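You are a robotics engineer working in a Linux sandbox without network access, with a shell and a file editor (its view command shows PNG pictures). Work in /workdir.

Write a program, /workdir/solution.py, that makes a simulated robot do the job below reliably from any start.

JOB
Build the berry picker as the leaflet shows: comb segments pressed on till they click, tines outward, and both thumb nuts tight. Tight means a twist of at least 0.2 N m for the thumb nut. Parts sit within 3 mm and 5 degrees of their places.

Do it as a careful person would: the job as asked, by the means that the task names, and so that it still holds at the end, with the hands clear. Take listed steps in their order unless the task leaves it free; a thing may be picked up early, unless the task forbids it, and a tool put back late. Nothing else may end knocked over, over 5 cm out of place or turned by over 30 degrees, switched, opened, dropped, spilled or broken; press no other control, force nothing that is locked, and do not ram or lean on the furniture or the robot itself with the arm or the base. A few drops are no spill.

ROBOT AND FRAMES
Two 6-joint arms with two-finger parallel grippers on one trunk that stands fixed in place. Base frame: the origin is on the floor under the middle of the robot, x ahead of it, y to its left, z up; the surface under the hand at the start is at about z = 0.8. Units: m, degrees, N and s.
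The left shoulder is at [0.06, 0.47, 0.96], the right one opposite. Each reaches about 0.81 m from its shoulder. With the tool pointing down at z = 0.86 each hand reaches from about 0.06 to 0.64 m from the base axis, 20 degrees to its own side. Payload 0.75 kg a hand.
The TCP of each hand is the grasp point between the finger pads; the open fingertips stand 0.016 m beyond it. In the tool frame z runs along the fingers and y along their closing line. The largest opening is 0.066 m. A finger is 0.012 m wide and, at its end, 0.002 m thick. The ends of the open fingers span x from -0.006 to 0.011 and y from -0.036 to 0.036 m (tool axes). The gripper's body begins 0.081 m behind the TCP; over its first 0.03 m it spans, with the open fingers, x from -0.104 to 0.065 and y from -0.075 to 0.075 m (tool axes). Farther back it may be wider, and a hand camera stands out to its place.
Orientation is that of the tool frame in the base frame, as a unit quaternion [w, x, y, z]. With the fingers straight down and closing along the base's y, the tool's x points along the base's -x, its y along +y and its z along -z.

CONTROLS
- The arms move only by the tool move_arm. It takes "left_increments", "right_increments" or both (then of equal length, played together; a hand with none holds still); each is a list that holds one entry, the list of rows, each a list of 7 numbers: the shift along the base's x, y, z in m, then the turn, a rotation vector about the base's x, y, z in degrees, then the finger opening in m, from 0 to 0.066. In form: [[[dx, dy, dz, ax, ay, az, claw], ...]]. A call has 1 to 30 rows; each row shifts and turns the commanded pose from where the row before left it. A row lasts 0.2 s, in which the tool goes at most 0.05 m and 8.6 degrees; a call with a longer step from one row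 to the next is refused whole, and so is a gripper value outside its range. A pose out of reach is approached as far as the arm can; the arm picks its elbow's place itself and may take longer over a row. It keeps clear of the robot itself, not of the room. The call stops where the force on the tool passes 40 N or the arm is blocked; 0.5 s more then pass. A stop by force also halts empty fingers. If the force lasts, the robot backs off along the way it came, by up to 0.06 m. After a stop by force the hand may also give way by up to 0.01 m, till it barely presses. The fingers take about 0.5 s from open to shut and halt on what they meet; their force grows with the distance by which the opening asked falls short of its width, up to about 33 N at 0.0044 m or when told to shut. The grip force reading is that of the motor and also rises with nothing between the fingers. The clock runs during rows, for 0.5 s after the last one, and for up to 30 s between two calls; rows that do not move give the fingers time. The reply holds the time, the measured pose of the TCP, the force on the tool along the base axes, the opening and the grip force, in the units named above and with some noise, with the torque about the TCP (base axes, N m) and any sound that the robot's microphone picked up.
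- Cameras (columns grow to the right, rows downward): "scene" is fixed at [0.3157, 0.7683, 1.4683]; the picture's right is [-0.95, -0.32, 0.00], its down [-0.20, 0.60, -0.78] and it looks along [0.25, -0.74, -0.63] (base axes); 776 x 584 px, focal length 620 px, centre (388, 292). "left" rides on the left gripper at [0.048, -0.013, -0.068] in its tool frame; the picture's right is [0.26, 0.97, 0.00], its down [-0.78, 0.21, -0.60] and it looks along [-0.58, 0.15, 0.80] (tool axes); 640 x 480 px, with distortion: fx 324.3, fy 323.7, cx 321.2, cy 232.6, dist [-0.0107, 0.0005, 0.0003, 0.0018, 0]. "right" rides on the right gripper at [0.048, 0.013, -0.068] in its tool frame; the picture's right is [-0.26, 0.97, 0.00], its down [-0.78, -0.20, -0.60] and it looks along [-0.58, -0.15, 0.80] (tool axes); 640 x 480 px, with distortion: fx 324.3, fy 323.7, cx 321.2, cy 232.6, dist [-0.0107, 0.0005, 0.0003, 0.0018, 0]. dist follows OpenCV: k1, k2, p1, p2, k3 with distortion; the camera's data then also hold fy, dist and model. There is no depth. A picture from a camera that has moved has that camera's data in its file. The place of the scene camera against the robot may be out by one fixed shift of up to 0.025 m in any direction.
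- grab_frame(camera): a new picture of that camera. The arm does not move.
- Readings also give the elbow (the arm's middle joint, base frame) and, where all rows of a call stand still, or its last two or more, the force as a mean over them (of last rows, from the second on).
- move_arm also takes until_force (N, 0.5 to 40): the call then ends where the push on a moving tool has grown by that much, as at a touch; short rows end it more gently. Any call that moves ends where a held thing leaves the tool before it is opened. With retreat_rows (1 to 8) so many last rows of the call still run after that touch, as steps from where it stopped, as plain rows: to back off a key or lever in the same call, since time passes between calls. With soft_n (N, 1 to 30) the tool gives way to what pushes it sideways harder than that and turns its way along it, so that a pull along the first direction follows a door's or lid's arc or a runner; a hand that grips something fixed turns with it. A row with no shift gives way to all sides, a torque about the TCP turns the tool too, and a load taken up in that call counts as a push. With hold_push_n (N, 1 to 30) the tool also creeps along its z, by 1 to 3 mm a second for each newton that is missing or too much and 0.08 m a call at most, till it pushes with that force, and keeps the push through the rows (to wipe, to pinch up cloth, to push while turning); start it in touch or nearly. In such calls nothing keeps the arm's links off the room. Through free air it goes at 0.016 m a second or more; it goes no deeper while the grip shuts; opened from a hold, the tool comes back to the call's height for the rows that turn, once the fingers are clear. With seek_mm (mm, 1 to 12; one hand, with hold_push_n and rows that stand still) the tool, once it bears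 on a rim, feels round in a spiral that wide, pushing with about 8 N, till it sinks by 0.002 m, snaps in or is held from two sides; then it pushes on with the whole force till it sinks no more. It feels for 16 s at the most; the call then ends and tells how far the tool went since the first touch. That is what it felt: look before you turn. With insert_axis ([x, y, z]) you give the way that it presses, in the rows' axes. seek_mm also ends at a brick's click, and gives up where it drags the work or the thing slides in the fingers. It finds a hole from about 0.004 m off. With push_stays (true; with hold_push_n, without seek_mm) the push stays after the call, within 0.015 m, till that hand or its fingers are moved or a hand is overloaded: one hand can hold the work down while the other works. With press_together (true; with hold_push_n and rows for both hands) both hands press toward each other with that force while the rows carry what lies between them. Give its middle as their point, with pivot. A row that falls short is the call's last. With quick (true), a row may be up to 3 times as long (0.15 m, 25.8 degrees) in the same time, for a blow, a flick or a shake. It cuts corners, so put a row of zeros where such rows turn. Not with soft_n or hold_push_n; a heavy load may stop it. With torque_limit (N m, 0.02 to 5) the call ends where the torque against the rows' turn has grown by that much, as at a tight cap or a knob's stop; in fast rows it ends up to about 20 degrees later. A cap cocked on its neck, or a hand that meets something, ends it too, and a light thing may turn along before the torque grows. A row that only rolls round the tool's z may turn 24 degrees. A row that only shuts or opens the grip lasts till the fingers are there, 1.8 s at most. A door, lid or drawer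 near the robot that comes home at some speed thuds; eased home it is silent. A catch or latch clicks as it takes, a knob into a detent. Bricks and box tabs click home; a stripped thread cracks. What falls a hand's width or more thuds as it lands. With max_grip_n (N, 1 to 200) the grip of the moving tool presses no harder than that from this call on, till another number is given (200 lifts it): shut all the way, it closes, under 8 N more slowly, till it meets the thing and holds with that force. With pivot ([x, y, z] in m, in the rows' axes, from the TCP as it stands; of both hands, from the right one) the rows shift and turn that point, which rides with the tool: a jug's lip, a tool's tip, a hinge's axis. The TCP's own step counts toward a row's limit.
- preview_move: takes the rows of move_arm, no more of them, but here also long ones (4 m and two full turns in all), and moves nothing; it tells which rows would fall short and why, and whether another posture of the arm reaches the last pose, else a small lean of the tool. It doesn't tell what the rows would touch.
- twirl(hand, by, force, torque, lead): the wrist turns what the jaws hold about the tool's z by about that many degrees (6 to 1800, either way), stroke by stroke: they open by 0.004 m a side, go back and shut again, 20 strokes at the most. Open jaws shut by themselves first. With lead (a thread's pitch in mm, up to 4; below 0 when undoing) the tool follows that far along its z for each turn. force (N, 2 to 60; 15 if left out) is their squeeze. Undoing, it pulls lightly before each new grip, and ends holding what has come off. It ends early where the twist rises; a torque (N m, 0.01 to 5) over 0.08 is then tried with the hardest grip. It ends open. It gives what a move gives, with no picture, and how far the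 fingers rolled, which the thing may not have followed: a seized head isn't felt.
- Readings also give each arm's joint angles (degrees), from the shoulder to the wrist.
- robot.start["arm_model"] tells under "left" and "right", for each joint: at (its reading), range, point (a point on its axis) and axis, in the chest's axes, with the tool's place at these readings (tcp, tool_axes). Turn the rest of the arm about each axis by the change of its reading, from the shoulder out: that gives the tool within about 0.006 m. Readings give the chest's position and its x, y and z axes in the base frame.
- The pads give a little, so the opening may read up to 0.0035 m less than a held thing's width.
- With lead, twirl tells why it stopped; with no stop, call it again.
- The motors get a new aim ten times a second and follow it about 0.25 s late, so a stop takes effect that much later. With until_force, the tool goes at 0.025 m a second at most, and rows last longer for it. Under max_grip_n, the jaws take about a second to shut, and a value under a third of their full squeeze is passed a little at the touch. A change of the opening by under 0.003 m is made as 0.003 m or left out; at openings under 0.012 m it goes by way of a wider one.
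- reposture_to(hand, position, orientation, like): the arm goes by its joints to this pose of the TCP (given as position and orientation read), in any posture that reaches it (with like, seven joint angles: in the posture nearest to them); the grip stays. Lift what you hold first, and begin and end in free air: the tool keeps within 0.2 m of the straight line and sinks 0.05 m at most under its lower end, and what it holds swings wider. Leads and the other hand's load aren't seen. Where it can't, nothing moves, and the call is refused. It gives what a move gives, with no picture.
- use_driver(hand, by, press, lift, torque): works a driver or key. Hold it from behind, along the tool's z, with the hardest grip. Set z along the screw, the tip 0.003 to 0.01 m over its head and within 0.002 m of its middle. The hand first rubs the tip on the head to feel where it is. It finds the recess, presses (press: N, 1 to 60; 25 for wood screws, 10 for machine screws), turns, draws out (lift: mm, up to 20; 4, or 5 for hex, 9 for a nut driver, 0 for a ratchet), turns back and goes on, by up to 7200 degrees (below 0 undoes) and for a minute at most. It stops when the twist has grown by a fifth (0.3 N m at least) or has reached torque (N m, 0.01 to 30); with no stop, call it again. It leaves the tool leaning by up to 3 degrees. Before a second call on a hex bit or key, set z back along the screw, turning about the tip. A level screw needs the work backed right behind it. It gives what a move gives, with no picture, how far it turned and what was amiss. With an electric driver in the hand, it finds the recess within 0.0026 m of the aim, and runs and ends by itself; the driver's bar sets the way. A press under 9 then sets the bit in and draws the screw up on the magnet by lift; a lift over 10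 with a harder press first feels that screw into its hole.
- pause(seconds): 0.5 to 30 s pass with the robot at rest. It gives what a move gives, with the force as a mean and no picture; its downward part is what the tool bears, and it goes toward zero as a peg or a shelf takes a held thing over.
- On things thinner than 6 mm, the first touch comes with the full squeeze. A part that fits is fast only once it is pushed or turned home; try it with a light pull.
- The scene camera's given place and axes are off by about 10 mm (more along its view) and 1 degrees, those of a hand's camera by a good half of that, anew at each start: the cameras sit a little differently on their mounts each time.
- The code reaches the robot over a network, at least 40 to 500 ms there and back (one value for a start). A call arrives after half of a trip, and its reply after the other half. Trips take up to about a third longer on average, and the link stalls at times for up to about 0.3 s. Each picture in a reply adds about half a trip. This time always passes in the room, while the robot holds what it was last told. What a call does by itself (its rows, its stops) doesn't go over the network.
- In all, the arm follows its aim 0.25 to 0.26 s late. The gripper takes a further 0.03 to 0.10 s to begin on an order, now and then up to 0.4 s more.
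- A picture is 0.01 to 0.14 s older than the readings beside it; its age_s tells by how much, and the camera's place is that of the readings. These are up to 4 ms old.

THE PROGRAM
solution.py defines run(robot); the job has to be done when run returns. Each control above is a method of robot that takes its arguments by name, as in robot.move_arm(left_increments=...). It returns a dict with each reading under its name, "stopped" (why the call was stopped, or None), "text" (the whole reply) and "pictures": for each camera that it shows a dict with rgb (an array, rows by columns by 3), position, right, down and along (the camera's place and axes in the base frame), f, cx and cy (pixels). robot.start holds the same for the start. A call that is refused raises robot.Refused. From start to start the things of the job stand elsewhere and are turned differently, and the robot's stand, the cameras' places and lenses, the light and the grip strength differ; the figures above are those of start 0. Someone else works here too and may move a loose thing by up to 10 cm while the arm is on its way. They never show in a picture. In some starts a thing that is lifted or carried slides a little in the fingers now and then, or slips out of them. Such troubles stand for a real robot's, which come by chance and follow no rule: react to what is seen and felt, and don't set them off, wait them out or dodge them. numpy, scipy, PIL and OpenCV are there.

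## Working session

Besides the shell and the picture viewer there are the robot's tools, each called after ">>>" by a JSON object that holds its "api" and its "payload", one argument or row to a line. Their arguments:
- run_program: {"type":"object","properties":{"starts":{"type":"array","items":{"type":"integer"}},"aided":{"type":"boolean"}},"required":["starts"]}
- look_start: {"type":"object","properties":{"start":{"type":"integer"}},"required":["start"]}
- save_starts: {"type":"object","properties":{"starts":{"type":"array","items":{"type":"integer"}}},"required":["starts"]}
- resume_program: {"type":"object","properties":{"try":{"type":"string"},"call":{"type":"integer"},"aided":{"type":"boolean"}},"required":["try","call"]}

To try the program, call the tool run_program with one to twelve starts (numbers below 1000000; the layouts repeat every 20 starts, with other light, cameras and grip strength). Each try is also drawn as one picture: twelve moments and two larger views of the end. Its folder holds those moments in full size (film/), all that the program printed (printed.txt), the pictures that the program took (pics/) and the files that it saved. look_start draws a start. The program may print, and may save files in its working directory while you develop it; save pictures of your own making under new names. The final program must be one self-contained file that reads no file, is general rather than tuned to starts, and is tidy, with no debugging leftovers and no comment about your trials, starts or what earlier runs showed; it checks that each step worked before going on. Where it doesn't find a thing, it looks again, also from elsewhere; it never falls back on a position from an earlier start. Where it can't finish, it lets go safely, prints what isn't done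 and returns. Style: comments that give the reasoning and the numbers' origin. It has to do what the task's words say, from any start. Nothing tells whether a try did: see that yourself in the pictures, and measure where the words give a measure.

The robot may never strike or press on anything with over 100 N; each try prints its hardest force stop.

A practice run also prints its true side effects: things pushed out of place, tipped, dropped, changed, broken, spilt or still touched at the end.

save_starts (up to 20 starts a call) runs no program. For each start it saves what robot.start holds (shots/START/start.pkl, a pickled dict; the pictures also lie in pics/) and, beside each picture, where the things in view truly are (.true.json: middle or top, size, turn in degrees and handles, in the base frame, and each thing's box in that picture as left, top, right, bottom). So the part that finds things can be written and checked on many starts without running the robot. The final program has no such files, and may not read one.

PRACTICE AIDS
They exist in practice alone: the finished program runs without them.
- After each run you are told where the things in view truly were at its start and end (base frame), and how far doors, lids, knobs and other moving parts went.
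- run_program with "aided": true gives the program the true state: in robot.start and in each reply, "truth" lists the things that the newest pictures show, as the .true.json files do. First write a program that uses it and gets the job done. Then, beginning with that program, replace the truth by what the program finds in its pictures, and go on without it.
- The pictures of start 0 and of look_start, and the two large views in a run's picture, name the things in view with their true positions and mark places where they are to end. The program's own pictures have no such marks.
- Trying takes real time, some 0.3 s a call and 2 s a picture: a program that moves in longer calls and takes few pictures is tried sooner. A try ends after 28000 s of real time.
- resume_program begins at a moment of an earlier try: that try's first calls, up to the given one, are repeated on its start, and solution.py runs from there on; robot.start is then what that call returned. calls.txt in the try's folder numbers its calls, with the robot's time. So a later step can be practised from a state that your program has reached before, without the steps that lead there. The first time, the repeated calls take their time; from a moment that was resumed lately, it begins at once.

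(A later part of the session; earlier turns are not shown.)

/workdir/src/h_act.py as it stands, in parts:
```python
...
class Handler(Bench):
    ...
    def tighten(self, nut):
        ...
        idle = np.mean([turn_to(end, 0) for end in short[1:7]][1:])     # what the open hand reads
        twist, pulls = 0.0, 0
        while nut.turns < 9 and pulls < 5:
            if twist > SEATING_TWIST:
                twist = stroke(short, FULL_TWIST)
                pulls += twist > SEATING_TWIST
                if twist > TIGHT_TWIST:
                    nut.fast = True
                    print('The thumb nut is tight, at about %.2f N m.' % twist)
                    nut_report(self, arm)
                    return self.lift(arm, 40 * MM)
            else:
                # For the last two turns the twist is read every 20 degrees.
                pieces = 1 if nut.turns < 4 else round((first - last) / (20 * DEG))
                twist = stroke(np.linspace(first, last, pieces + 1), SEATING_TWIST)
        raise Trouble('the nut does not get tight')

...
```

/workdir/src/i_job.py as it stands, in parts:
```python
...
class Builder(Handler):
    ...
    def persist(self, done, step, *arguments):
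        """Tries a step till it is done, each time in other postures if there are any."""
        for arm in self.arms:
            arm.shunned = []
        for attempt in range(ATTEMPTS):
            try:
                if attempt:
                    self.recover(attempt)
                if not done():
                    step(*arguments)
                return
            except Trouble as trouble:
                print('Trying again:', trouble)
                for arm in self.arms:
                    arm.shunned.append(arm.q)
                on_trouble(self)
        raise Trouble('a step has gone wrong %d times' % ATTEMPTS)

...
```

>>> {"api": "run_program", "payload": {
  "starts": [120,121,124,125,127,130,132,133,134,135,137,139],
  "aided": true
}}

```text
start 120: the program ran to its end; ended at 1589 s after 813 calls; force stops 0; side effects: none; picture: runs/037_start120/film.png
truly, at the start (base frame, m): clamp bar middle [0.485, -0.265, 0.829], turned -90.0 degrees; picker side middle [0.555, 0.285, 0.852], turned -90.0 degrees; picker side middle [0.555, 0.225, 0.852], turned -90.0 degrees; picker back middle [0.605, -0.245, 0.852], turned -90.0 degrees; berry gate middle [0.555, -0.245, 0.847], turned -90.0 degrees; handle plate middle [0.376, -0.284, 0.84], turned -143.0 degrees; comb segment middle [0.497, 0.362, 0.824], turned 112.0 degrees; comb segment middle [0.368, 0.363, 0.824], turned 119.0 degrees; comb segment middle [0.375, -0.053, 0.824], turned -13.0 degrees; comb segment middle [0.403, 0.235, 0.824], turned 78.0 degrees; comb segment middle [0.464, 0.13, 0.824], turned -113.0 degrees; comb segment middle [0.347, 0.122, 0.824], turned 78.0 degrees; thumb nut middle [0.295, -0.163, 0.823], turned -102.0 degrees; thumb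 nut middle [0.521, -0.095, 0.823], turned -1.0 degrees; picker floor middle [0.475, 0.005, 0.862], turned -90.0 degrees; picker work board middle [0.495, 0.005, 0.807], turned -90.0 degrees
truly, at the end (base frame, m): clamp bar middle [0.386, -0.003, 0.839], turned -89.0 degrees; picker side middle [0.439, 0.059, 0.856], turned -89.0 degrees; picker side middle [0.441, -0.064, 0.856], turned -88.0 degrees; berry gate middle [0.41, -0.001, 0.86], turned -89.0 degrees; handle plate middle [0.451, -0.002, 0.912], turned 91.0 degrees; comb segment middle [0.348, -0.048, 0.834], turned -89.0 degrees; comb segment middle [0.347, 0.006, 0.834], turned -89.0 degrees; comb segment middle [0.347, 0.042, 0.834], turned -89.0 degrees; comb segment middle [0.347, 0.024, 0.834], turned -89.0 degrees; comb segment middle [0.348, -0.03, 0.834], turned -89.0 degrees; comb segment middle [0.347, -0.012, 0.834], turned -89.0 degrees; thumb nut middle [0.453, -0.063, 0.903], turned -30.0 degrees; thumb nut middle [0.45, 0.06, 0.903], turned -71.0 degrees; grow bag rim middle [0.479, 0.586, 0.993]; open grow bag middle [0.479, 0.586, 0.876], turned -90.0 degrees
'bar', -54.0, -0.1, 10.0, 0, 0), ('side', 0.1, 61.0, 10.0, 0, 0), ('side', -0.1, -62.0, 10.0, 1, 0), ('back', 59.0, -0.0, 10.0, -180, 0), ('gate', -30.0, 1.5, 19.0, 0, 0), ('lid', 11.0, -0.2, 71.0, -180, 0), ('comb', -54.3, -44.4, 10.0, 0, 1), ('comb', -54.3, 9.6, 10.0, 0, 1), ('comb', -53.7, 45.6, 10.0, 0, 0), ('comb', -54.0, 27.6, 10.0, 0, 0), ('comb', -54.0, -26.4, 10.0, 0, 0), ('comb', -54.7, -8.4, 10.0, 0, 0), ('nut', 11.9, -61.2, 80.0, 59, 0), ('nut', 11.1, 61.8, 80.0, 18, 0)]
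ALL DONE
[]

start 121: the program ran to its end; ended at 1629 s after 972 calls; force stops 0; side effects: none; picture: runs/037_start121/film.png
truly, at the start (base frame, m): clamp bar middle [0.485, -0.365, 0.829], turned -90.0 degrees; picker side middle [0.555, 0.185, 0.852], turned -90.0 degrees; picker side middle [0.555, 0.125, 0.852], turned -90.0 degrees; picker back middle [0.605, -0.345, 0.852], turned -90.0 degrees; berry gate middle [0.555, -0.345, 0.847], turned -90.0 degrees; handle plate middle [0.385, -0.375, 0.84], turned -90.0 degrees; comb segment middle [0.394, 0.257, 0.824], turned -90.0 degrees; comb segment middle [0.394, 0.209, 0.824], turned -90.0 degrees; comb segment middle [0.344, -0.07, 0.824], turned -107.0 degrees; comb segment middle [0.488, 0.05, 0.824], turned 174.0 degrees; comb segment middle [0.397, 0.117, 0.824], turned 6.0 degrees; comb segment middle [0.394, 0.017, 0.824], turned -90.0 degrees; thumb nut middle [0.325, -0.188, 0.823], turned -140.0 degrees; thumb nut middle [0.356, -0.134, 0.823], turned 16.0 degrees; picker floor middle [0.475, -0.095, 0.862], turned -90.0 degrees; picker work board middle [0.495, -0.095, 0.807], turned -90.0 degrees
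truly, at the end (base frame, m): clamp bar middle [0.387, -0.06, 0.839], turned -82.0 degrees; picker side middle [0.433, 0.007, 0.856], turned -82.0 degrees; picker side middle [0.45, -0.115, 0.856], turned -82.0 degrees; berry gate middle [0.413, -0.059, 0.86], turned 98.0 degrees; handle plate middle [0.453, -0.052, 0.912], turned 98.0 degrees; comb segment middle [0.355, -0.11, 0.834], turned -82.0 degrees; comb segment middle [0.353, -0.092, 0.834], turned -82.0 degrees; comb segment middle [0.343, -0.021, 0.834], turned -82.0 degrees; comb segment middle [0.345, -0.039, 0.834], turned -82.0 degrees; comb segment middle [0.348, -0.057, 0.834], turned -82.0 degrees; comb segment middle [0.35, -0.074, 0.834], turned -82.0 degrees; thumb nut middle [0.444, 0.009, 0.903], turned -89.0 degrees; thumb nut middle [0.46, -0.113, 0.903], turned 119.0 degrees; grow bag rim middle [0.479, 0.486, 0.993]; open grow bag middle [0.479, 0.486, 0.876], turned -90.0 degrees
ar', -54.4, 0.6, 10.0, 0, 0), ('side', 0.4, 60.5, 10.0, 0, 0), ('side', 0.3, -62.6, 10.0, 0, 0), ('back', 58.5, -0.1, 10.0, -1, 0), ('gate', -30.5, -1.8, 19.0, -180, 3), ('lid', 12.0, -0.7, 71.0, -180, 0), ('comb', -54.6, -44.5, 10.0, 0, 0), ('comb', -54.1, -26.4, 10.0, 0, 0), ('comb', -54.1, 45.3, 10.0, 0, 0), ('comb', -54.6, 27.2, 10.0, 0, 1), ('comb', -54.2, 9.0, 10.0, 0, 0), ('comb', -54.5, -8.1, 10.0, 0, 0), ('nut', 11.6, 61.0, 80.0, -7, 0), ('nut', 10.5, -62.1, 80.0, -159, 0)]
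ALL DONE
[]

start 124: the program ran to its end; ended at 1915 s after 1002 calls; force stops 0; side effects: none; picture: runs/037_start124/film.png
truly, at the start (base frame, m): clamp bar middle [0.426, -0.256, 0.829], turned 79.0 degrees; picker side middle [0.505, 0.235, 0.852], turned -90.0 degrees; picker side middle [0.505, 0.175, 0.852], turned -90.0 degrees; picker back middle [0.555, -0.295, 0.852], turned -90.0 degrees; berry gate middle [0.505, -0.295, 0.847], turned -90.0 degrees; handle plate middle [0.335, -0.325, 0.84], turned -90.0 degrees; comb segment middle [0.386, 0.304, 0.824], turned -79.0 degrees; comb segment middle [0.344, 0.259, 0.824], turned -90.0 degrees; comb segment middle [0.495, 0.066, 0.824], turned 98.0 degrees; comb segment middle [0.254, 0.27, 0.824], turned -173.0 degrees; comb segment middle [0.344, 0.115, 0.824], turned -90.0 degrees; comb segment middle [0.38, 0.069, 0.824], turned 78.0 degrees; thumb nut middle [0.317, 0.022, 0.823], turned -180.0 degrees; thumb nut middle [0.247, -0.21, 0.823], turned 138.0 degrees; picker floor middle [0.425, -0.045, 0.862], turned -90.0 degrees; side wall block middle [0.515, 0.205, 0.824], turned 0.0 degrees
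truly, at the end (base frame, m): clamp bar middle [0.367, -0.037, 0.839], turned -91.0 degrees; picker side middle [0.42, -0.101, 0.856], turned -91.0 degrees; picker side middle [0.423, 0.022, 0.856], turned -91.0 degrees; berry gate middle [0.392, -0.04, 0.86], turned 89.0 degrees; handle plate middle [0.432, -0.04, 0.912], turned 88.0 degrees; comb segment middle [0.327, -0.081, 0.834], turned -92.0 degrees; comb segment middle [0.328, -0.045, 0.834], turned -92.0 degrees; comb segment middle [0.328, -0.063, 0.834], turned -92.0 degrees; comb segment middle [0.329, -0.027, 0.834], turned -92.0 degrees; comb segment middle [0.33, 0.009, 0.834], turned -92.0 degrees; comb segment middle [0.329, -0.009, 0.834], turned -92.0 degrees; thumb nut middle [0.434, 0.022, 0.903], turned 170.0 degrees; thumb nut middle [0.431, -0.101, 0.903], turned 115.0 degrees; grow bag rim middle [0.429, 0.536, 0.993]; open grow bag middle [0.429, 0.536, 0.876], turned -90.0 degrees; back wall block middle [0.528, -0.295, 0.824], turned -92.0 degrees
CHECKPOINT 997 trouble 23:34:37 cpu 153 t 1709.2 1906.2
END too many troubles
['a gate may hang off the middle']

start 125: the program ran to its end; ended at 1730 s after 904 calls; force stops 0; side effects: none; picture: runs/037_start125/film.png
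truly, at the start (base frame, m): clamp bar middle [0.526, -0.411, 0.829], turned 118.0 degrees; picker side middle [0.605, 0.185, 0.852], turned -90.0 degrees; picker side middle [0.605, 0.125, 0.852], turned -90.0 degrees; picker back middle [0.655, -0.345, 0.852], turned -90.0 degrees; berry gate middle [0.605, -0.345, 0.847], turned -90.0 degrees; handle plate middle [0.395, -0.295, 0.84], turned 94.0 degrees; comb segment middle [0.462, 0.308, 0.809], turned -87.0 degrees; comb segment middle [0.414, 0.109, 0.824], turned -90.0 degrees; comb segment middle [0.361, 0.253, 0.824], turned -29.0 degrees; comb segment middle [0.37, -0.086, 0.824], turned -24.0 degrees; comb segment middle [0.506, 0.209, 0.824], turned -165.0 degrees; comb segment middle [0.444, 0.017, 0.824], turned -90.0 degrees; thumb nut middle [0.51, -0.252, 0.823], turned 137.0 degrees; thumb nut middle [0.524, 0.049, 0.823], turned 77.0 degrees; picker floor middle [0.525, -0.095, 0.862], turned -90.0 degrees; picker work board middle [0.545, -0.095, 0.807], turned -90.0 degrees
truly, at the end (base frame, m): clamp bar middle [0.382, -0.039, 0.839], turned 94.0 degrees; picker side middle [0.431, 0.026, 0.856], turned -86.0 degrees; picker side middle [0.441, -0.096, 0.856], turned -86.0 degrees; handle plate middle [0.448, -0.034, 0.912], turned -86.0 degrees; comb segment middle [0.347, -0.086, 0.834], turned -86.0 degrees; comb segment middle [0.343, -0.033, 0.834], turned -86.0 degrees; comb segment middle [0.344, -0.05, 0.834], turned -86.0 degrees; comb segment middle [0.34, 0.003, 0.834], turned -86.0 degrees; comb segment middle [0.346, -0.068, 0.834], turned -86.0 degrees; comb segment middle [0.341, -0.015, 0.834], turned -86.0 degrees; thumb nut middle [0.443, 0.028, 0.903], turned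 58.0 degrees; thumb nut middle [0.452, -0.095, 0.903], turned 89.0 degrees; grow bag rim middle [0.529, 0.486, 0.993]; open grow bag middle [0.529, 0.486, 0.876], turned -90.0 degrees
('bar', -54.1, -0.2, 10.0, 180, 0), ('side', -0.7, 61.2, 10.0, 0, 0), ('side', 0.7, -61.2, 10.0, 0, 0), ('back', 59.2, 0.9, 10.0, 0, 0), ('gate', -30.2, -1.9, 19.0, 180, 1), ('lid', 12.0, 0.2, 71.0, 0, 0), ('comb', -53.8, -44.7, 10.0, 0, 0), ('comb', -54.1, 8.5, 10.0, 0, 1), ('comb', -54.3, -8.5, 10.0, 0, 1), ('comb', -54.6, 44.6, 10.0, 0, 0), ('comb', -53.6, -26.6, 10.0, 0, 0), ('comb', -54.9, 26.6, 10.0, 0, 1), ('nut', 11.4, 62.4, 80.0, 144, 0), ('nut', 11.8, -61.0, 80.0, 175, 0)]
ALL DONE
[]

start 127: the program ran to its end; ended at 1824 s after 999 calls; force stops 0; side effects: none; picture: runs/037_start127/film.png
truly, at the start (base frame, m): clamp bar middle [0.444, -0.353, 0.822], turned -104.0 degrees; picker side middle [0.505, 0.285, 0.852], turned -90.0 degrees; picker side middle [0.505, 0.225, 0.852], turned -90.0 degrees; picker back middle [0.555, -0.245, 0.852], turned -90.0 degrees; berry gate middle [0.505, -0.245, 0.847], turned -90.0 degrees; handle plate middle [0.336, -0.295, 0.84], turned 88.0 degrees; comb segment middle [0.38, 0.375, 0.824], turned -113.0 degrees; comb segment middle [0.302, 0.319, 0.824], turned 87.0 degrees; comb segment middle [0.393, 0.252, 0.824], turned 21.0 degrees; comb segment middle [0.477, 0.137, 0.824], turned 48.0 degrees; comb segment middle [0.289, 0.205, 0.824], turned -78.0 degrees; comb segment middle [0.31, 0.114, 0.824], turned -146.0 degrees; thumb nut middle [0.337, -0.187, 0.823], turned 14.0 degrees; thumb nut middle [0.258, 0.012, 0.823], turned -90.0 degrees; picker floor middle [0.425, 0.005, 0.862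], turned -90.0 degrees; back wall block middle [0.53, -0.245, 0.824], turned -90.0 degrees
truly, at the end (base frame, m): clamp bar middle [0.37, 0.008, 0.839], turned 90.0 degrees; picker side middle [0.424, 0.07, 0.856], turned -90.0 degrees; picker side middle [0.424, -0.055, 0.856], turned -88.0 degrees; berry gate middle [0.394, 0.005, 0.86], turned 90.0 degrees; handle plate middle [0.436, 0.008, 0.912], turned -90.0 degrees; comb segment middle [0.331, -0.037, 0.834], turned -90.0 degrees; comb segment middle [0.331, -0.019, 0.834], turned -90.0 degrees; comb segment middle [0.332, 0.053, 0.834], turned -90.0 degrees; comb segment middle [0.332, 0.017, 0.834], turned -90.0 degrees; comb segment middle [0.332, 0.035, 0.834], turned -90.0 degrees; comb segment middle [0.332, -0.001, 0.834], turned -90.0 degrees; thumb nut middle [0.436, -0.054, 0.903], turned -54.0 degrees; thumb nut middle [0.436, 0.069, 0.903], turned -135.0 degrees; grow bag rim middle [0.429, 0.586, 0.993]; open grow bag middle [0.429, 0.586, 0.876], turned -90.0 degrees; side wall block middle [0.515, 0.255, 0.824], turned 0.0 degrees
CHECKPOINT 994 trouble 23:31:44 cpu 169 t 1813.9 1809.7
END too many troubles
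['a gate may hang off the middle']

start 130: the program ran to its end; ended at 1290 s after 607 calls; force stops 0; side effects: picker back on the floor; picture: runs/037_start130/film.png
truly, at the start (base frame, m): clamp bar middle [0.485, -0.265, 0.829], turned -90.0 degrees; picker side middle [0.555, 0.285, 0.852], turned -90.0 degrees; picker side middle [0.555, 0.225, 0.852], turned -90.0 degrees; picker back middle [0.605, -0.245, 0.852], turned -90.0 degrees; berry gate middle [0.555, -0.245, 0.847], turned -90.0 degrees; handle plate middle [0.363, -0.366, 0.84], turned 165.0 degrees; comb segment middle [0.392, 0.26, 0.824], turned -70.0 degrees; comb segment middle [0.394, 0.309, 0.824], turned -90.0 degrees; comb segment middle [0.331, 0.065, 0.824], turned -72.0 degrees; comb segment middle [0.394, 0.213, 0.824], turned -90.0 degrees; comb segment middle [0.499, -0.094, 0.824], turned -77.0 degrees; comb segment middle [0.48, 0.149, 0.824], turned -4.0 degrees; thumb nut middle [0.312, -0.195, 0.823], turned 60.0 degrees; thumb nut middle [0.375, -0.02, 0.823], turned 140.0 degrees; picker floor middle [0.475, 0.005, 0.862], turned -90.0 degrees; picker work board middle [0.495, 0.005, 0.807], turned -90.0 degrees
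truly, at the end (base frame, m): clamp bar middle [0.4, -0.004, 0.839], turned -89.0 degrees; picker side middle [0.452, 0.058, 0.856], turned -89.0 degrees; picker side middle [0.454, -0.064, 0.856], turned -89.0 degrees; picker back middle [0.263, -0.123, 0.031], turned 98.0 degrees; berry gate middle [0.554, -0.245, 0.847], turned -90.0 degrees; handle plate middle [0.363, -0.366, 0.84], turned 165.0 degrees; comb segment middle [0.36, 0.022, 0.834], turned -89.0 degrees; comb segment middle [0.361, -0.014, 0.834], turned -89.0 degrees; comb segment middle [0.36, 0.04, 0.834], turned -89.0 degrees; comb segment middle [0.361, 0.004, 0.834], turned -89.0 degrees; comb segment middle [0.361, -0.032, 0.834], turned -89.0 degrees; comb segment middle [0.362, -0.05, 0.834], turned -89.0 degrees; thumb nut middle [0.312, -0.195, 0.823], turned 60.0 degrees; thumb nut middle [0.375, -0.114, 0.823], turned 13.0 degrees; grow bag rim middle [0.479, 0.586, 0.993]; open grow bag middle [0.479, 0.586, 0.876], turned -90.0 degrees
CHECKPOINT 603 trouble 23:06:22 cpu 352 t 1261.4 1273.3
END too many troubles
['1 x back not built in', '1 x gate not built in', '1 x handle plate not built in', '2 x thumb nut not built in']

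start 132: the program ran to its end; ended at 1313 s after 826 calls; force stops 0; side effects: none; picture: runs/037_start132/film.png
truly, at the start (base frame, m): clamp bar middle [0.477, -0.217, 0.829], turned -77.0 degrees; picker side middle [0.555, 0.235, 0.852], turned -90.0 degrees; picker side middle [0.555, 0.175, 0.852], turned -90.0 degrees; picker back middle [0.605, -0.295, 0.852], turned -90.0 degrees; berry gate middle [0.555, -0.295, 0.847], turned -90.0 degrees; handle plate middle [0.419, -0.421, 0.84], turned -50.0 degrees; comb segment middle [0.542, 0.323, 0.824], turned 115.0 degrees; comb segment middle [0.395, 0.259, 0.824], turned -90.0 degrees; comb segment middle [0.395, 0.211, 0.824], turned -90.0 degrees; comb segment middle [0.343, 0.154, 0.824], turned -60.0 degrees; comb segment middle [0.454, 0.124, 0.824], turned -99.0 degrees; comb segment middle [0.395, 0.067, 0.824], turned -90.0 degrees; thumb nut middle [0.329, -0.139, 0.823], turned -128.0 degrees; thumb nut middle [0.361, -0.013, 0.823], turned 78.0 degrees; picker floor middle [0.475, -0.045, 0.862], turned -90.0 degrees; picker work board middle [0.495, -0.045, 0.807], turned -90.0 degrees
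truly, at the end (base frame, m): clamp bar middle [0.4, -0.035, 0.839], turned -85.0 degrees; picker side middle [0.449, 0.031, 0.856], turned -85.0 degrees; picker side middle [0.46, -0.092, 0.856], turned -85.0 degrees; berry gate middle [0.425, -0.032, 0.86], turned 95.0 degrees; handle plate middle [0.466, -0.029, 0.912], turned 94.0 degrees; comb segment middle [0.363, -0.048, 0.834], turned -85.0 degrees; comb segment middle [0.366, -0.084, 0.834], turned -85.0 degrees; comb segment middle [0.358, 0.006, 0.834], turned -85.0 degrees; comb segment middle [0.36, -0.012, 0.834], turned -85.0 degrees; comb segment middle [0.361, -0.03, 0.834], turned -85.0 degrees; comb segment middle [0.364, -0.066, 0.834], turned -85.0 degrees; thumb nut middle [0.461, 0.031, 0.903], turned -93.0 degrees; grow bag rim middle [0.479, 0.536, 0.993]; open grow bag middle [0.479, 0.536, 0.876], turned -90.0 degrees
] [('bar', -54.1, 0.7, 10.0, 0, 0), ('side', 0.4, 62.2, 10.0, 0, 0), ('side', 0.7, -61.3, 10.0, 0, 0), ('back', 59.2, -0.2, 10.0, 0, 0), ('gate', -30.0, 1.6, 19.0, 180, 3), ('lid', 12.1, 0.9, 71.0, 179, 0), ('comb', -53.6, -9.0, 10.0, 0, 1), ('comb', -53.8, -45.1, 10.0, 0, 0), ('comb', -53.9, 45.2, 10.0, 0, 0), ('comb', -53.5, 27.1, 10.0, 0, 0), ('comb', -54.1, 9.1, 10.0, 0, 1), ('comb', -54.2, -27.0, 10.0, 0, 0), ('nut', 12.4, 61.2, 80.0, -8, 0), ('nut', 11.7, -61.3, 80.0, 115, 0)]
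ALL DONE
[]

start 133: the program ran to its end; ended at 2008 s after 1110 calls; force stops 0; side effects: none; picture: runs/037_start133/film.png
truly, at the start (base frame, m): clamp bar middle [0.419, -0.245, 0.829], turned 93.0 degrees; picker side middle [0.505, 0.335, 0.852], turned -90.0 degrees; picker side middle [0.505, 0.275, 0.852], turned -90.0 degrees; picker back middle [0.555, -0.195, 0.852], turned -90.0 degrees; berry gate middle [0.505, -0.195, 0.847], turned -90.0 degrees; handle plate middle [0.335, -0.225, 0.84], turned -90.0 degrees; comb segment middle [0.303, 0.401, 0.824], turned -3.0 degrees; comb segment middle [0.485, 0.149, 0.824], turned 85.0 degrees; comb segment middle [0.39, 0.316, 0.824], turned -159.0 degrees; comb segment middle [0.287, 0.266, 0.824], turned -104.0 degrees; comb segment middle [0.34, 0.198, 0.824], turned -73.0 degrees; comb segment middle [0.267, 0.109, 0.824], turned 22.0 degrees; thumb nut middle [0.324, 0.136, 0.823], turned 174.0 degrees; thumb nut middle [0.284, -0.081, 0.823], turned -110.0 degrees; picker floor middle [0.425, 0.055, 0.862], turned -90.0 degrees; picker work board middle [0.445, 0.055, 0.807], turned -90.0 degrees
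truly, at the end (base frame, m): clamp bar middle [0.359, 0.021, 0.839], turned 92.0 degrees; picker side middle [0.415, -0.04, 0.856], turned -87.0 degrees; picker side middle [0.411, 0.085, 0.856], turned -89.0 degrees; berry gate middle [0.383, 0.02, 0.86], turned 92.0 degrees; handle plate middle [0.424, 0.023, 0.912], turned -89.0 degrees; comb segment middle [0.322, -0.024, 0.834], turned -89.0 degrees; comb segment middle [0.321, -0.006, 0.834], turned -89.0 degrees; comb segment middle [0.32, 0.048, 0.834], turned -89.0 degrees; comb segment middle [0.32, 0.03, 0.834], turned -89.0 degrees; comb segment middle [0.321, 0.012, 0.834], turned -89.0 degrees; comb segment middle [0.319, 0.066, 0.834], turned -89.0 degrees; thumb nut middle [0.423, 0.085, 0.903], turned 157.0 degrees; thumb nut middle [0.426, -0.038, 0.903], turned -97.0 degrees; grow bag rim middle [0.429, 0.636, 0.993]; side wall block middle [0.515, 0.305, 0.824], turned 0.0 degrees; open grow bag middle [0.429, 0.636, 0.876], turned -90.0 degrees
CHECKPOINT 1105 trouble 23:47:16 cpu 217 t 1996.6 1992.1
END too many troubles
['a gate may hang off the middle']

start 134: the program ran to its end; ended at 1587 s after 958 calls; force stops 0; side effects: none; picture: runs/037_start134/film.png
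truly, at the start (base frame, m): clamp bar middle [0.472, -0.346, 0.829], turned -85.0 degrees; picker side middle [0.555, 0.135, 0.852], turned -90.0 degrees; picker side middle [0.555, 0.075, 0.852], turned -90.0 degrees; picker back middle [0.605, -0.395, 0.852], turned -90.0 degrees; berry gate middle [0.555, -0.395, 0.847], turned -90.0 degrees; handle plate middle [0.432, -0.523, 0.84], turned 173.0 degrees; comb segment middle [0.454, 0.22, 0.824], turned 125.0 degrees; comb segment middle [0.315, 0.119, 0.824], turned 1.0 degrees; comb segment middle [0.394, 0.111, 0.824], turned -90.0 degrees; comb segment middle [0.445, -0.052, 0.824], turned 91.0 degrees; comb segment middle [0.394, 0.015, 0.824], turned -90.0 degrees; comb segment middle [0.348, -0.171, 0.824], turned -8.0 degrees; thumb nut middle [0.3, -0.254, 0.823], turned -22.0 degrees; thumb nut middle [0.32, -0.385, 0.823], turned -74.0 degrees; picker floor middle [0.475, -0.145, 0.862], turned -90.0 degrees; side wall block middle [0.565, 0.105, 0.824], turned 0.0 degrees
truly, at the end (base frame, m): clamp bar middle [0.364, -0.092, 0.839], turned -92.0 degrees; picker side middle [0.419, -0.032, 0.856], turned -92.0 degrees; picker side middle [0.416, -0.155, 0.856], turned -93.0 degrees; picker back middle [0.476, -0.095, 0.856], turned -92.0 degrees; berry gate middle [0.388, -0.09, 0.86], turned -92.0 degrees; handle plate middle [0.429, -0.094, 0.912], turned 88.0 degrees; comb segment middle [0.323, -0.136, 0.834], turned -92.0 degrees; comb segment middle [0.324, -0.1, 0.834], turned -92.0 degrees; comb segment middle [0.324, -0.118, 0.834], turned -92.0 degrees; comb segment middle [0.325, -0.064, 0.834], turned -92.0 degrees; comb segment middle [0.325, -0.082, 0.834], turned -92.0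 degrees; comb segment middle [0.326, -0.046, 0.834], turned -92.0 degrees; thumb nut middle [0.43, -0.033, 0.903], turned 44.0 degrees; thumb nut middle [0.427, -0.156, 0.903], turned -16.0 degrees; grow bag rim middle [0.479, 0.436, 0.993]; open grow bag middle [0.479, 0.436, 0.876], turned -90.0 degrees
CHECKPOINT 954 trouble 23:33:12 cpu 144 t 1553.7 1578.0
END too many troubles
['a gate may hang off the middle']

start 135: the program ran to its end; ended at 2337 s after 1204 calls; force stops 0; side effects: none; picture: runs/037_start135/film.png
truly, at the start (base frame, m): clamp bar middle [0.515, -0.061, 0.829], turned 10.0 degrees; picker side middle [0.555, 0.335, 0.852], turned -90.0 degrees; picker side middle [0.555, 0.275, 0.852], turned -90.0 degrees; picker back middle [0.605, -0.195, 0.852], turned -90.0 degrees; berry gate middle [0.555, -0.195, 0.847], turned -90.0 degrees; handle plate middle [0.385, -0.225, 0.84], turned -90.0 degrees; comb segment middle [0.412, 0.358, 0.824], turned 81.0 degrees; comb segment middle [0.298, 0.081, 0.824], turned -4.0 degrees; comb segment middle [0.549, 0.398, 0.824], turned 84.0 degrees; comb segment middle [0.394, 0.263, 0.824], turned -90.0 degrees; comb segment middle [0.326, 0.194, 0.824], turned -52.0 degrees; comb segment middle [0.522, 0.194, 0.824], turned 135.0 degrees; thumb nut middle [0.392, -0.119, 0.823], turned 35.0 degrees; thumb nut middle [0.378, -0.043, 0.823], turned 155.0 degrees; picker floor middle [0.475, 0.055, 0.862], turned -90.0 degrees; picker work board middle [0.495, 0.055, 0.807], turned -90.0 degrees
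truly, at the end (base frame, m): clamp bar middle [0.373, 0.009, 0.839], turned 90.0 degrees; picker side middle [0.428, 0.071, 0.856], turned -92.0 degrees; picker side middle [0.428, -0.053, 0.856], turned -91.0 degrees; berry gate middle [0.398, 0.011, 0.86], turned -90.0 degrees; handle plate middle [0.44, 0.009, 0.912], turned 90.0 degrees; comb segment middle [0.335, -0.018, 0.834], turned -90.0 degrees; comb segment middle [0.335, 0.054, 0.834], turned -90.0 degrees; comb segment middle [0.335, -0.036, 0.834], turned -90.0 degrees; comb segment middle [0.335, 0.0, 0.834], turned -90.0 degrees; comb segment middle [0.335, 0.018, 0.834], turned -90.0 degrees; comb segment middle [0.335, 0.036, 0.834], turned -90.0 degrees; thumb nut middle [0.439, -0.053, 0.903], turned 31.0 degrees; thumb nut middle [0.44, 0.07, 0.903], turned 60.0 degrees; grow bag rim middle [0.479, 0.636, 0.993]
CHECKPOINT 1199 trouble 23:37:44 cpu 307 t 2328.7 2104.4
END too many troubles
['a gate may hang off the middle']

start 137: the program ran to its end; ended at 1347 s after 834 calls; force stops 0; side effects: none; picture: runs/037_start137/film.png
truly, at the start (base frame, m): clamp bar middle [0.485, -0.217, 0.829], turned -75.0 degrees; picker side middle [0.555, 0.285, 0.852], turned -90.0 degrees; picker side middle [0.555, 0.225, 0.852], turned -90.0 degrees; picker back middle [0.605, -0.245, 0.852], turned -90.0 degrees; berry gate middle [0.555, -0.245, 0.847], turned -90.0 degrees; handle plate middle [0.364, -0.332, 0.84], turned -174.0 degrees; comb segment middle [0.367, 0.373, 0.824], turned 66.0 degrees; comb segment middle [0.395, 0.309, 0.824], turned -90.0 degrees; comb segment middle [0.387, 0.244, 0.824], turned 137.0 degrees; comb segment middle [0.545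, 0.377, 0.824], turned 80.0 degrees; comb segment middle [0.395, 0.165, 0.824], turned -90.0 degrees; comb segment middle [0.387, 0.124, 0.824], turned -76.0 degrees; thumb nut middle [0.378, -0.116, 0.823], turned -163.0 degrees; thumb nut middle [0.424, -0.205, 0.823], turned -111.0 degrees; picker floor middle [0.475, 0.005, 0.862], turned -90.0 degrees; picker work board middle [0.495, 0.005, 0.807], turned -90.0 degrees
truly, at the end (base frame, m): clamp bar middle [0.387, -0.004, 0.839], turned 97.0 degrees; picker side middle [0.448, -0.059, 0.856], turned -83.0 degrees; picker side middle [0.434, 0.063, 0.856], turned -83.0 degrees; berry gate middle [0.412, -0.002, 0.86], turned -83.0 degrees; handle plate middle [0.452, 0.003, 0.912], turned -83.0 degrees; comb segment middle [0.352, -0.036, 0.834], turned -83.0 degrees; comb segment middle [0.35, -0.018, 0.834], turned -83.0 degrees; comb segment middle [0.344, 0.035, 0.834], turned -83.0 degrees; comb segment middle [0.354, -0.054, 0.834], turned -83.0 degrees; comb segment middle [0.348, 0.0, 0.834], turned -83.0 degrees; comb segment middle [0.346, 0.018, 0.834], turned -83.0 degrees; thumb nut middle [0.445, 0.064, 0.903], turned 153.0 degrees; grow bag rim middle [0.479, 0.586, 0.993]; open grow bag middle [0.479, 0.586, 0.876], turned -90.0 degrees
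TRUTH floor [-34.  -3.   7.] [('bar', -54.3, 0.6, 10.0, 180, 0), ('side', -0.5, -61.4, 10.0, 0, 0), ('side', 0.5, 61.4, 10.0, 0, 0), ('gate', -29.3, -0.4, 19.0, 0, 2), ('lid', 11.0, -0.3, 71.0, 0, 0), ('comb', -54.5, -26.9, 10.0, 0, 0), ('comb', -54.3, -8.8, 10.0, 0, 0), ('comb', -53.8, 44.6, 10.0, 0, 1), ('comb', -54.7, -45.0, 10.0, 0, 0), ('comb', -54.1, 9.3, 10.0, 0, 0), ('comb', -53.8, 27.5, 10.0, 0, 0), ('nut', 11.5, 61.1, 80.0, -124, 0), ('nut', 11.5, -61.9, 80.0, -58, 0)]
ALL DONE
[]

start 139: the program ran to its end; ended at 1438 s after 850 calls; force stops 0; side effects: none; picture: runs/037_start139/film.png
truly, at the start (base frame, m): clamp bar middle [0.401, -0.152, 0.829], turned 5.0 degrees; picker side middle [0.505, 0.235, 0.852], turned -90.0 degrees; picker side middle [0.505, 0.175, 0.852], turned -90.0 degrees; picker back middle [0.555, -0.295, 0.852], turned -90.0 degrees; berry gate middle [0.505, -0.295, 0.847], turned -90.0 degrees; handle plate middle [0.359, -0.363, 0.84], turned 3.0 degrees; comb segment middle [0.345, 0.307, 0.824], turned -90.0 degrees; comb segment middle [0.345, 0.259, 0.824], turned -90.0 degrees; comb segment middle [0.253, 0.099, 0.824], turned -17.0 degrees; comb segment middle [0.286, -0.068, 0.824], turned -173.0 degrees; comb segment middle [0.342, 0.155, 0.824], turned -43.0 degrees; comb segment middle [0.281, 0.007, 0.824], turned 90.0 degrees; thumb nut middle [0.473, 0.064, 0.823], turned -9.0 degrees; thumb nut middle [0.456, -0.21, 0.823], turned 171.0 degrees; back wall block middle [0.53, -0.295, 0.824], turned -90.0 degrees; picker floor middle [0.425, -0.045, 0.862], turned -90.0 degrees
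truly, at the end (base frame, m): clamp bar middle [0.373, -0.032, 0.839], turned -88.0 degrees; picker side middle [0.425, 0.031, 0.856], turned -89.0 degrees; picker side middle [0.429, -0.092, 0.856], turned -89.0 degrees; handle plate middle [0.438, -0.03, 0.912], turned -89.0 degrees; comb segment middle [0.336, -0.079, 0.834], turned -88.0 degrees; comb segment middle [0.335, -0.061, 0.834], turned -88.0 degrees; comb segment middle [0.334, -0.025, 0.834], turned -88.0 degrees; comb segment middle [0.333, -0.007, 0.834], turned -88.0 degrees; comb segment middle [0.335, -0.043, 0.834], turned -88.0 degrees; comb segment middle [0.333, 0.011, 0.834], turned -88.0 degrees; thumb nut middle [0.437, 0.031, 0.903], turned 2.0 degrees; thumb nut middle [0.44, -0.092, 0.903], turned -92.0 degrees; grow bag rim middle [0.429, 0.536, 0.993]; open grow bag middle [0.429, 0.536, 0.876], turned -90.0 degrees; back wall block middle [0.526, -0.296, 0.824], turned -90.0 degrees; side wall block middle [0.515, 0.205, 0.824], turned 0.0 degrees
TRUTH floor [ 2. 14.  2.] [('bar', -54.0, 0.9, 10.0, 0, 0), ('side', 0.2, 62.0, 10.0, -1, 0), ('side', -0.1, -61.0, 10.0, -1, 0), ('gate', -30.1, -1.0, 19.0, 180, 0), ('lid', 11.0, 0.6, 71.0, -1, 0), ('comb', -54.1, -44.8, 10.0, 0, 1), ('comb', -54.5, -26.8, 10.0, 0, 1), ('comb', -54.2, 9.2, 10.0, 0, 0), ('comb', -54.6, 27.3, 10.0, 0, 0), ('comb', -53.9, -8.8, 10.0, 0, 0), ('comb', -54.0, 45.3, 10.0, 0, 0), ('nut', 12.2, 61.6, 80.0, 90, 0), ('nut', 10.9, -61.4, 80.0, -4, 0)]
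ALL DONE
[]
```

```bash
cd /workdir; for d in runs/037_*; do echo "== $d"; grep -E "^(Trying again|END|STOPPED|SHOVE|The thumb)|ON TOP" $d/log.txt | sed 's/Trying again: //; s/the //g; s/The thumb nut is tight, at about//' | cut -c1-60 | uniq -c | sed 's/^ *1 //; s/^ *//' | tr '\n' ';'; echo; done; for s in 124 134 120; do echo == $s; grep -A1 -E "fit GATE|BESIDE" runs/037_start$s/log.txt | grep -v "^--" | sed -E "s/^TRUTH.*(\('gate'[^)]*\)).*/\1/" | head -20 | cut -c1-120; done
```

```text
== runs/037_start120
SHOVE 4;0.40 N m.;0.34 N m.;
== runs/037_start121
side sits too crooked in fingers;SHOVE -3.5;0.33 N m.;0.34 N m.;
== runs/037_start124
SHOVE -3.5;0.40 N m.;0.36 N m.;5 gate is not to be made out;STOPPED time_s: 1676.6 | right hand out of reach, approached;right arm was stopped on its way;2 gate hangs off middle;END too many troubles;
== runs/037_start125
comb is not where it was;2  0.33 N m.;
== runs/037_start127
SHOVE -3.5;0.32 N m.;0.33 N m.;8 gate is not to be made out;END too many troubles;
== runs/037_start130
comb is not where it was;STOPPED time_s: 660.5 | heard: thud | stopped in row 6 (left;back has slipped out of fingers;6 no back can be brought to its place;END too many troubles;
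== runs/037_start132
SHOVE 4;0.38 N m.;0.36 N m.;
== runs/037_start133
side does not go on;SHOVE -3.5;lid is not where it was;0.32 N m.;0.35 N m.;2 gate is not to be made out;gate hangs off middle;3 gate is not to be made out;END too many troubles;
== runs/037_start134
0.35 N m.;0.32 N m.;8 gate is not to be made out;END too many troubles;
== runs/037_start135
comb is not where it was;SHOVE 4;STOPPED time_s: 948.3 | stopped in row 5 (right hand): held ;nut has slipped out of fingers;0.32 N m.;0.35 N m.;2 gate is not to be made out;4 gate hangs off middle;END too many troubles;
== runs/037_start137
0.38 N m.;0.34 N m.;gate is not to be made out;
== runs/037_start139
SHOVE -3.5;2  0.42 N m.;gate is not to be made out;
== 124
   fit GATE 0.24 n22/22 [ 1.  -3.8  0.1 -0.  -0.4  0.1]
('gate', -29.9, -3.5, 19.0, 179, 0)
   fit GATE 0.22 n50/50 [ 1.3 -3.2  0.3  0.   0.  -0.1]
('gate', -29.9, -3.5, 19.0, 179, 0)
   fit GATE 0.23 n51/51 [ 1.  -3.7  0.1 -0.  -0.6 -0.1]
('gate', -29.9, -3.5, 19.0, 179, 0)
   fit GATE 0.18 n50/50 [ 0.4 -3.5 -0.  -0.  -0.3 -0. ]
('gate', -29.9, -3.5, 19.0, 179, 0)
   fit GATE 0.18 n13/13 [ 0.3 -4.   0.  -0.  -0.1 -0. ]
('gate', -29.9, -3.5, 19.0, 179, 0)
   fit GATE 0.31 n49/49 [ 2.  -3.4  0.3 -0.  -0.7  0. ]
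('gate', -29.9, -3.5, 19.0, 179, 0)
   BESIDE right 1.8492467599886921 [-25.91 -79.39  66.08]
   FLUSH [-25.73 -69.76  64.17] [-7.5, -8.9, 1.4]
   fit GATE 0.29 n46/46 [-0.  -1.9  0.1 -0.   0.4 -0. ]
('gate', -30.0, -1.5, 19.0, -180, 1)
   BESIDE right 1.8498693610274788 [-26.46 -79.24  65.66]
   FLUSH [-26.3  -69.8   63.16] [-8.4, -8.9, 0.2]
   fit GATE 0.37 n62/62 [ 1.1 -2.   0.1  0.1 -0.6 -0.2]
('gate', -30.0, -1.5, 19.0, -180, 1)
== 134
   fit GATE 0.18 n50/50 [ 0.6  3.2  0.2  0.   0.3 -0.1]
('gate', -29.1, 3.0, 19.0, 0, 0)
   fit GATE 0.16 n43/43 [ 1.   3.   0.2 -0.  -0.2  0.1]
('gate', -29.1, 3.0, 19.0, 0, 0)
   fit GATE 0.22 n49/49 [ 1.   2.8  0.3 -0.1  0.1  0.2]
('gate', -29.1, 3.0, 19.0, 0, 0)
   fit GATE 0.20 n49/49 [ 1.   3.   0.2  0.  -0.3 -0. ]
('gate', -29.1, 3.0, 19.0, 0, 0)
   fit GATE 0.16 n50/50 [ 0.4  3.4  0.  -0.  -0.2  0.1]
('gate', -29.1, 3.0, 19.0, 0, 0)
   fit GATE 0.00 n0/0 [0. 0. 0. 0. 0. 0.]
('gate', -29.1, 3.0, 19.0, 0, 0)
   fit GATE 0.16 n50/50 [ 1.5  2.9  0.2 -0.  -0.6  0.1]
('gate', -29.1, 3.0, 19.0, 0, 0)
   fit GATE 0.24 n51/51 [ 1.3  2.9  0.3  0.  -0.2 -0. ]
('gate', -29.1, 3.0, 19.0, 0, 0)
== 120
   fit GATE 0.36 n63/63 [ 0.1  1.3  0.1  0.   0.3 -0. ]
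('gate', -30.0, 1.5, 19.0, 0, 0)
```

```bash
cd /workdir && n=$(grep -n "^carry back" runs/037_start130/log.txt | head -1 | cut -d: -f1); sed -n "$n,$((n+32))p" runs/037_start130/log.txt | cut -c1-700
```

```text
carry back right 1.1 lean 10 [ 0.13 -0.25  0.01] [-0.14 -0.14  0.  ]
  [pic 100 call 357]
   fit back 0.69 n71/71 [ 0.2 -0.3  0.   0.  -0.  -0. ]
  [pic 101 call 359]
   fit back 0.78 n76/76 [ 0.1 -0.2  0.1  0.  -0.  -0.1]
   hover [ 0.41  0.14 -1.29  0.01  0.07 -0.12]
   at part [-0.34  0.04 -0.69 -0.05 -0.14 -0.26]
   gap 0.0108 0.012
  [pic 102 call 365]
   fit held back 0.63 n55/55 [-0.   0.1 -0.3 -0.  -0.1  0.1]
  [pic 103 call 367]
   fit held back 0.67 n55/55 [-0.   0.1 -0.2  0.  -0.1  0.1]
   put down [-0.68  0.06  1.06 -0.27  0.08 -0.15]
carry back left 3.0 lean 20 [-0.14 -0.14  0.  ] [ 0.04 -0.01  0.01]
  [pic 104 call 377]
   fit back 0.57 n158/158 [-0.5  0.8 -0.7 -0.  -0.1  0.1]
  [pic 105 call 379]
   fit back 0.51 n126/126 [ 0.1  0.  -0.5 -0.  -0.1  0. ]
   hover [ 0.49 -0.37 -1.14 -0.24  0.14  0.03]
   at part [-0.98  0.35  1.23  0.38 -0.47  0.1 ]
   gap 0.0111 0.012
  [pic 106 call 385]
   fit held back 0.54 n69/69 [-0.2  0.2 -0.4 -0.2  0.2 -0.1]
STOPPED time_s: 660.5 | heard: thud | stopped in row 6 (left hand): the held thing left the tool; the commanded pose is now the measured one [-3.7, 9.4, -3.3]
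Trying again: the back has slipped out of the fingers
TRUE [('bar', -75.0, -9.0, 24.0, -89.0, 0), ('side', -23.0, 53.0, 41.0, -89.0, 0), ('side', -21.0, -69.0, 41.0, -89.0, 0), ('back', -213.0, -128.0, -784.0, 98.0, 1), ('gate', 79.0, -250.0, 32.0, -90.0, 0), ('lid', -112.0, -371.0, 25.0, 165.0, 0), ('comb', -115.0, 17.0, 19.0, -89.0, 0), ('comb', -114.0, -19.0, 19.0, -89.0, 0), ('comb', -115.0, 35.0, 19.0, -89.0, 0), ('comb', -114.0, -1.0, 19.0, -89.0, 0), ('comb', -114.0, -37.0, 19.0, -89.0, 0), ('comb', -113.0, -55.0, 19.0, -89.0, 0), ('nut', -163.0, -200.0, 8.0, 60.0, 0), ('nut', -100.0, -119.0, 8.0, 13.0, 0), ('floor', -22.0, -8.0, 47.0, -89.0, 0)]
CHECKPOINT 388 trouble 22:54:30 cpu 113 t 661.3 637.8
  [pic 107 call 392]
  [pic 108 call 394]
  [pic 109 call 396]
  [pic 110 call 399]
  [pic 111 call 401]
  [pic 112 call 403]
```

```bash
cd /workdir && cat w/pv.py; for s in 134 127 120 133 135 139; do grep -B2 "fit GATE" runs/037_start$s/log.txt | grep -E "pic|GATE" | head -12 | sed 's/ call.*//' | tr '\n' ' ' | sed 's/  */ /g' | cut -c1-420; echo; done
```

```text
# usage: pv.py RUN idx,idx [crop|full] : pictures of a run with the believed models drawn in
from eng import *
import sys
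def load(run):
    out=[]
    for name in sorted(glob.glob(f'/workdir/runs/{run}/pics*.pkl')):
      with open(name,'rb') as f:
        while True:
            try: out.append(pickle.load(f))
            except EOFError: break
    return out
def pic(d):
    p=Picture.__new__(Picture);p.__dict__=dict(d);p.rgb=cv2.imdecode(d["rgb"],1);p.smooth=cv2.GaussianBlur(p.rgb.astype(np.float32),(0,0),.6)
    p.free=np.unpackbits(d['free'])[:p.rgb[...,0].size].reshape(p.rgb.shape[:2])>0
    p.claimed=np.zeros(p.free.shape,np.uint8)
    p.cam=d['tool']@d['lens'];return p
def items(p):
    it=[(SHAPES[p.hold[0]],inv(p.lens)@p.hold[1])] if p.hold else []
    return it+[(SHAPES[k],inv(p.cam)@T) for k,T,s in p.parts if k not in('surroundings',)]
if __name__=='__main__':
    D=load(sys.argv[1]);mode=sys.argv[3] if len(sys.argv)>3 else 'full';out=[]
    for i in map(int,sys.argv[2].split(',')):
        p=pic(D[i]);p.rgb=(p.rgb/255)**.7*255
        sc=2 if 'crop' in mode else 1
        im=draw(p,[] if 'raw' in mode else items(p),sc)
        if 'crop' in mode: im=im[200:680,320:960]
        im=im.copy();cv2.putText(im,str(i),(5,470),0,.8,(0,255,255),2);out.append(im)
    mont(out,2 if len(out) in(2,4) else min(3,len(out)))
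 fit GATE 0.18 n50/50 [ 0.6 3.2 0.2 0. 0.3 -0.1] fit GATE 0.16 n43/43 [ 1. 3. 0.2 -0. -0.2 0.1] fit GATE 0.22 n49/49 [ 1. 2.8 0.3 -0.1 0.1 0.2] fit GATE 0.20 n49/49 [ 1. 3. 0.2 0. -0.3 -0. ] fit GATE 0.16 n50/50 [ 0.4 3.4 0. -0. -0.2 0.1] fit GATE 0.00 n0/0 [0. 0. 0. 0. 0. 0.] fit GATE 0.16 n50/50 [ 1.5 2.9 0.2 -0. -0.6 0.1] fit GATE 0.24 n51/51 [ 1.3 2.9 0.3 0. -0.2 -0. ] 

 fit GATE 0.52 n13/13 [ 0.8 -4.5 -0. -0. -0.7 -0.1] fit GATE 0.45 n13/13 [ 0.5 -3.2 0. -0. -0.4 -0. ] fit GATE 0.26 n47/47 [ 1.8 -2.5 0.4 0. -0.5 -0.1] fit GATE 0.21 n51/51 [ 0.7 -2.9 0.2 -0. -0. 0. ] fit GATE 0.19 n34/34 [ 0.4 -2.9 0.1 -0. 0.1 -0. ] fit GATE 0.48 n13/13 [ 0.6 -3. 0. -0. -0.5 -0. ] fit GATE 0.00 n3/3 [0. 0. 0. 0. 0. 0.] fit GATE 0.47 n13/13 [ 0.2 -3.1 -0. -0. -0. -0. ] fit GATE 0.20 n50/50 [ 0.4 -2.8

 fit GATE 0.36 n63/63 [ 0.1 1.3 0.1 0. 0.3 -0. ] 

 fit GATE 0.18 n13/13 [ 0.1 -2.8 0. 0. 0. -0. ] fit GATE 0.43 n62/62 [ 0.1 -2.4 0.4 -0. 1.1 -0. ] fit GATE 0.36 n64/64 [ 2.5 -2.4 -0.1 0.1 -2.3 -0.1] fit GATE 0.22 n53/53 [ 0.2 -2.5 0.1 -0. 0.3 -0. ] fit GATE 0.31 n61/61 [ 0.6 -2.4 0. -0. -0.3 0. ] fit GATE 0.40 n61/61 [-0.1 -2.2 0.3 0. 0.7 -0.1] fit GATE 0.35 n61/61 [-0.3 -2.4 0.1 0. 0.5 -0.1] fit GATE 0.33 n63/63 [ 1.6 -2.5 0. -0. -1.4 -0. ] fit GATE 0.38 n60/60 [-

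 fit GATE 0.25 n49/49 [ 1.3 4.2 0.3 -0. -0.3 0.1] fit GATE 0.41 n49/49 [ 2.6 3.8 0.7 0. -0.5 0. ] fit GATE 0.20 n40/40 [ 1.4 2.7 0.1 0. -0.7 0.1] fit GATE 0.48 n62/62 [1.3 2.4 0.7 0. 0.4 0. ] fit GATE 0.35 n63/63 [ 1.3 2.3 0.1 -0. -0.4 0.1] fit GATE 0.40 n48/48 [ 2.4 2.1 0.6 0. -0.4 -0. ] fit GATE 0.41 n63/63 [ 1.5 2.2 0.2 -0. -0.6 0.2] fit GATE 0.32 n43/43 [ 1.8 2.2 0.1 0. -0.9 0. ] fit GATE 0.49 n62/62 [ 1. 2.3 0.8

 fit GATE 0.28 n62/62 [ 0.8 -1.2 -0. -0. -0.6 -0. ] fit GATE 0.34 n61/61 [-0.8 -0.3 0.1 0. 1.1 -0. ] 
```

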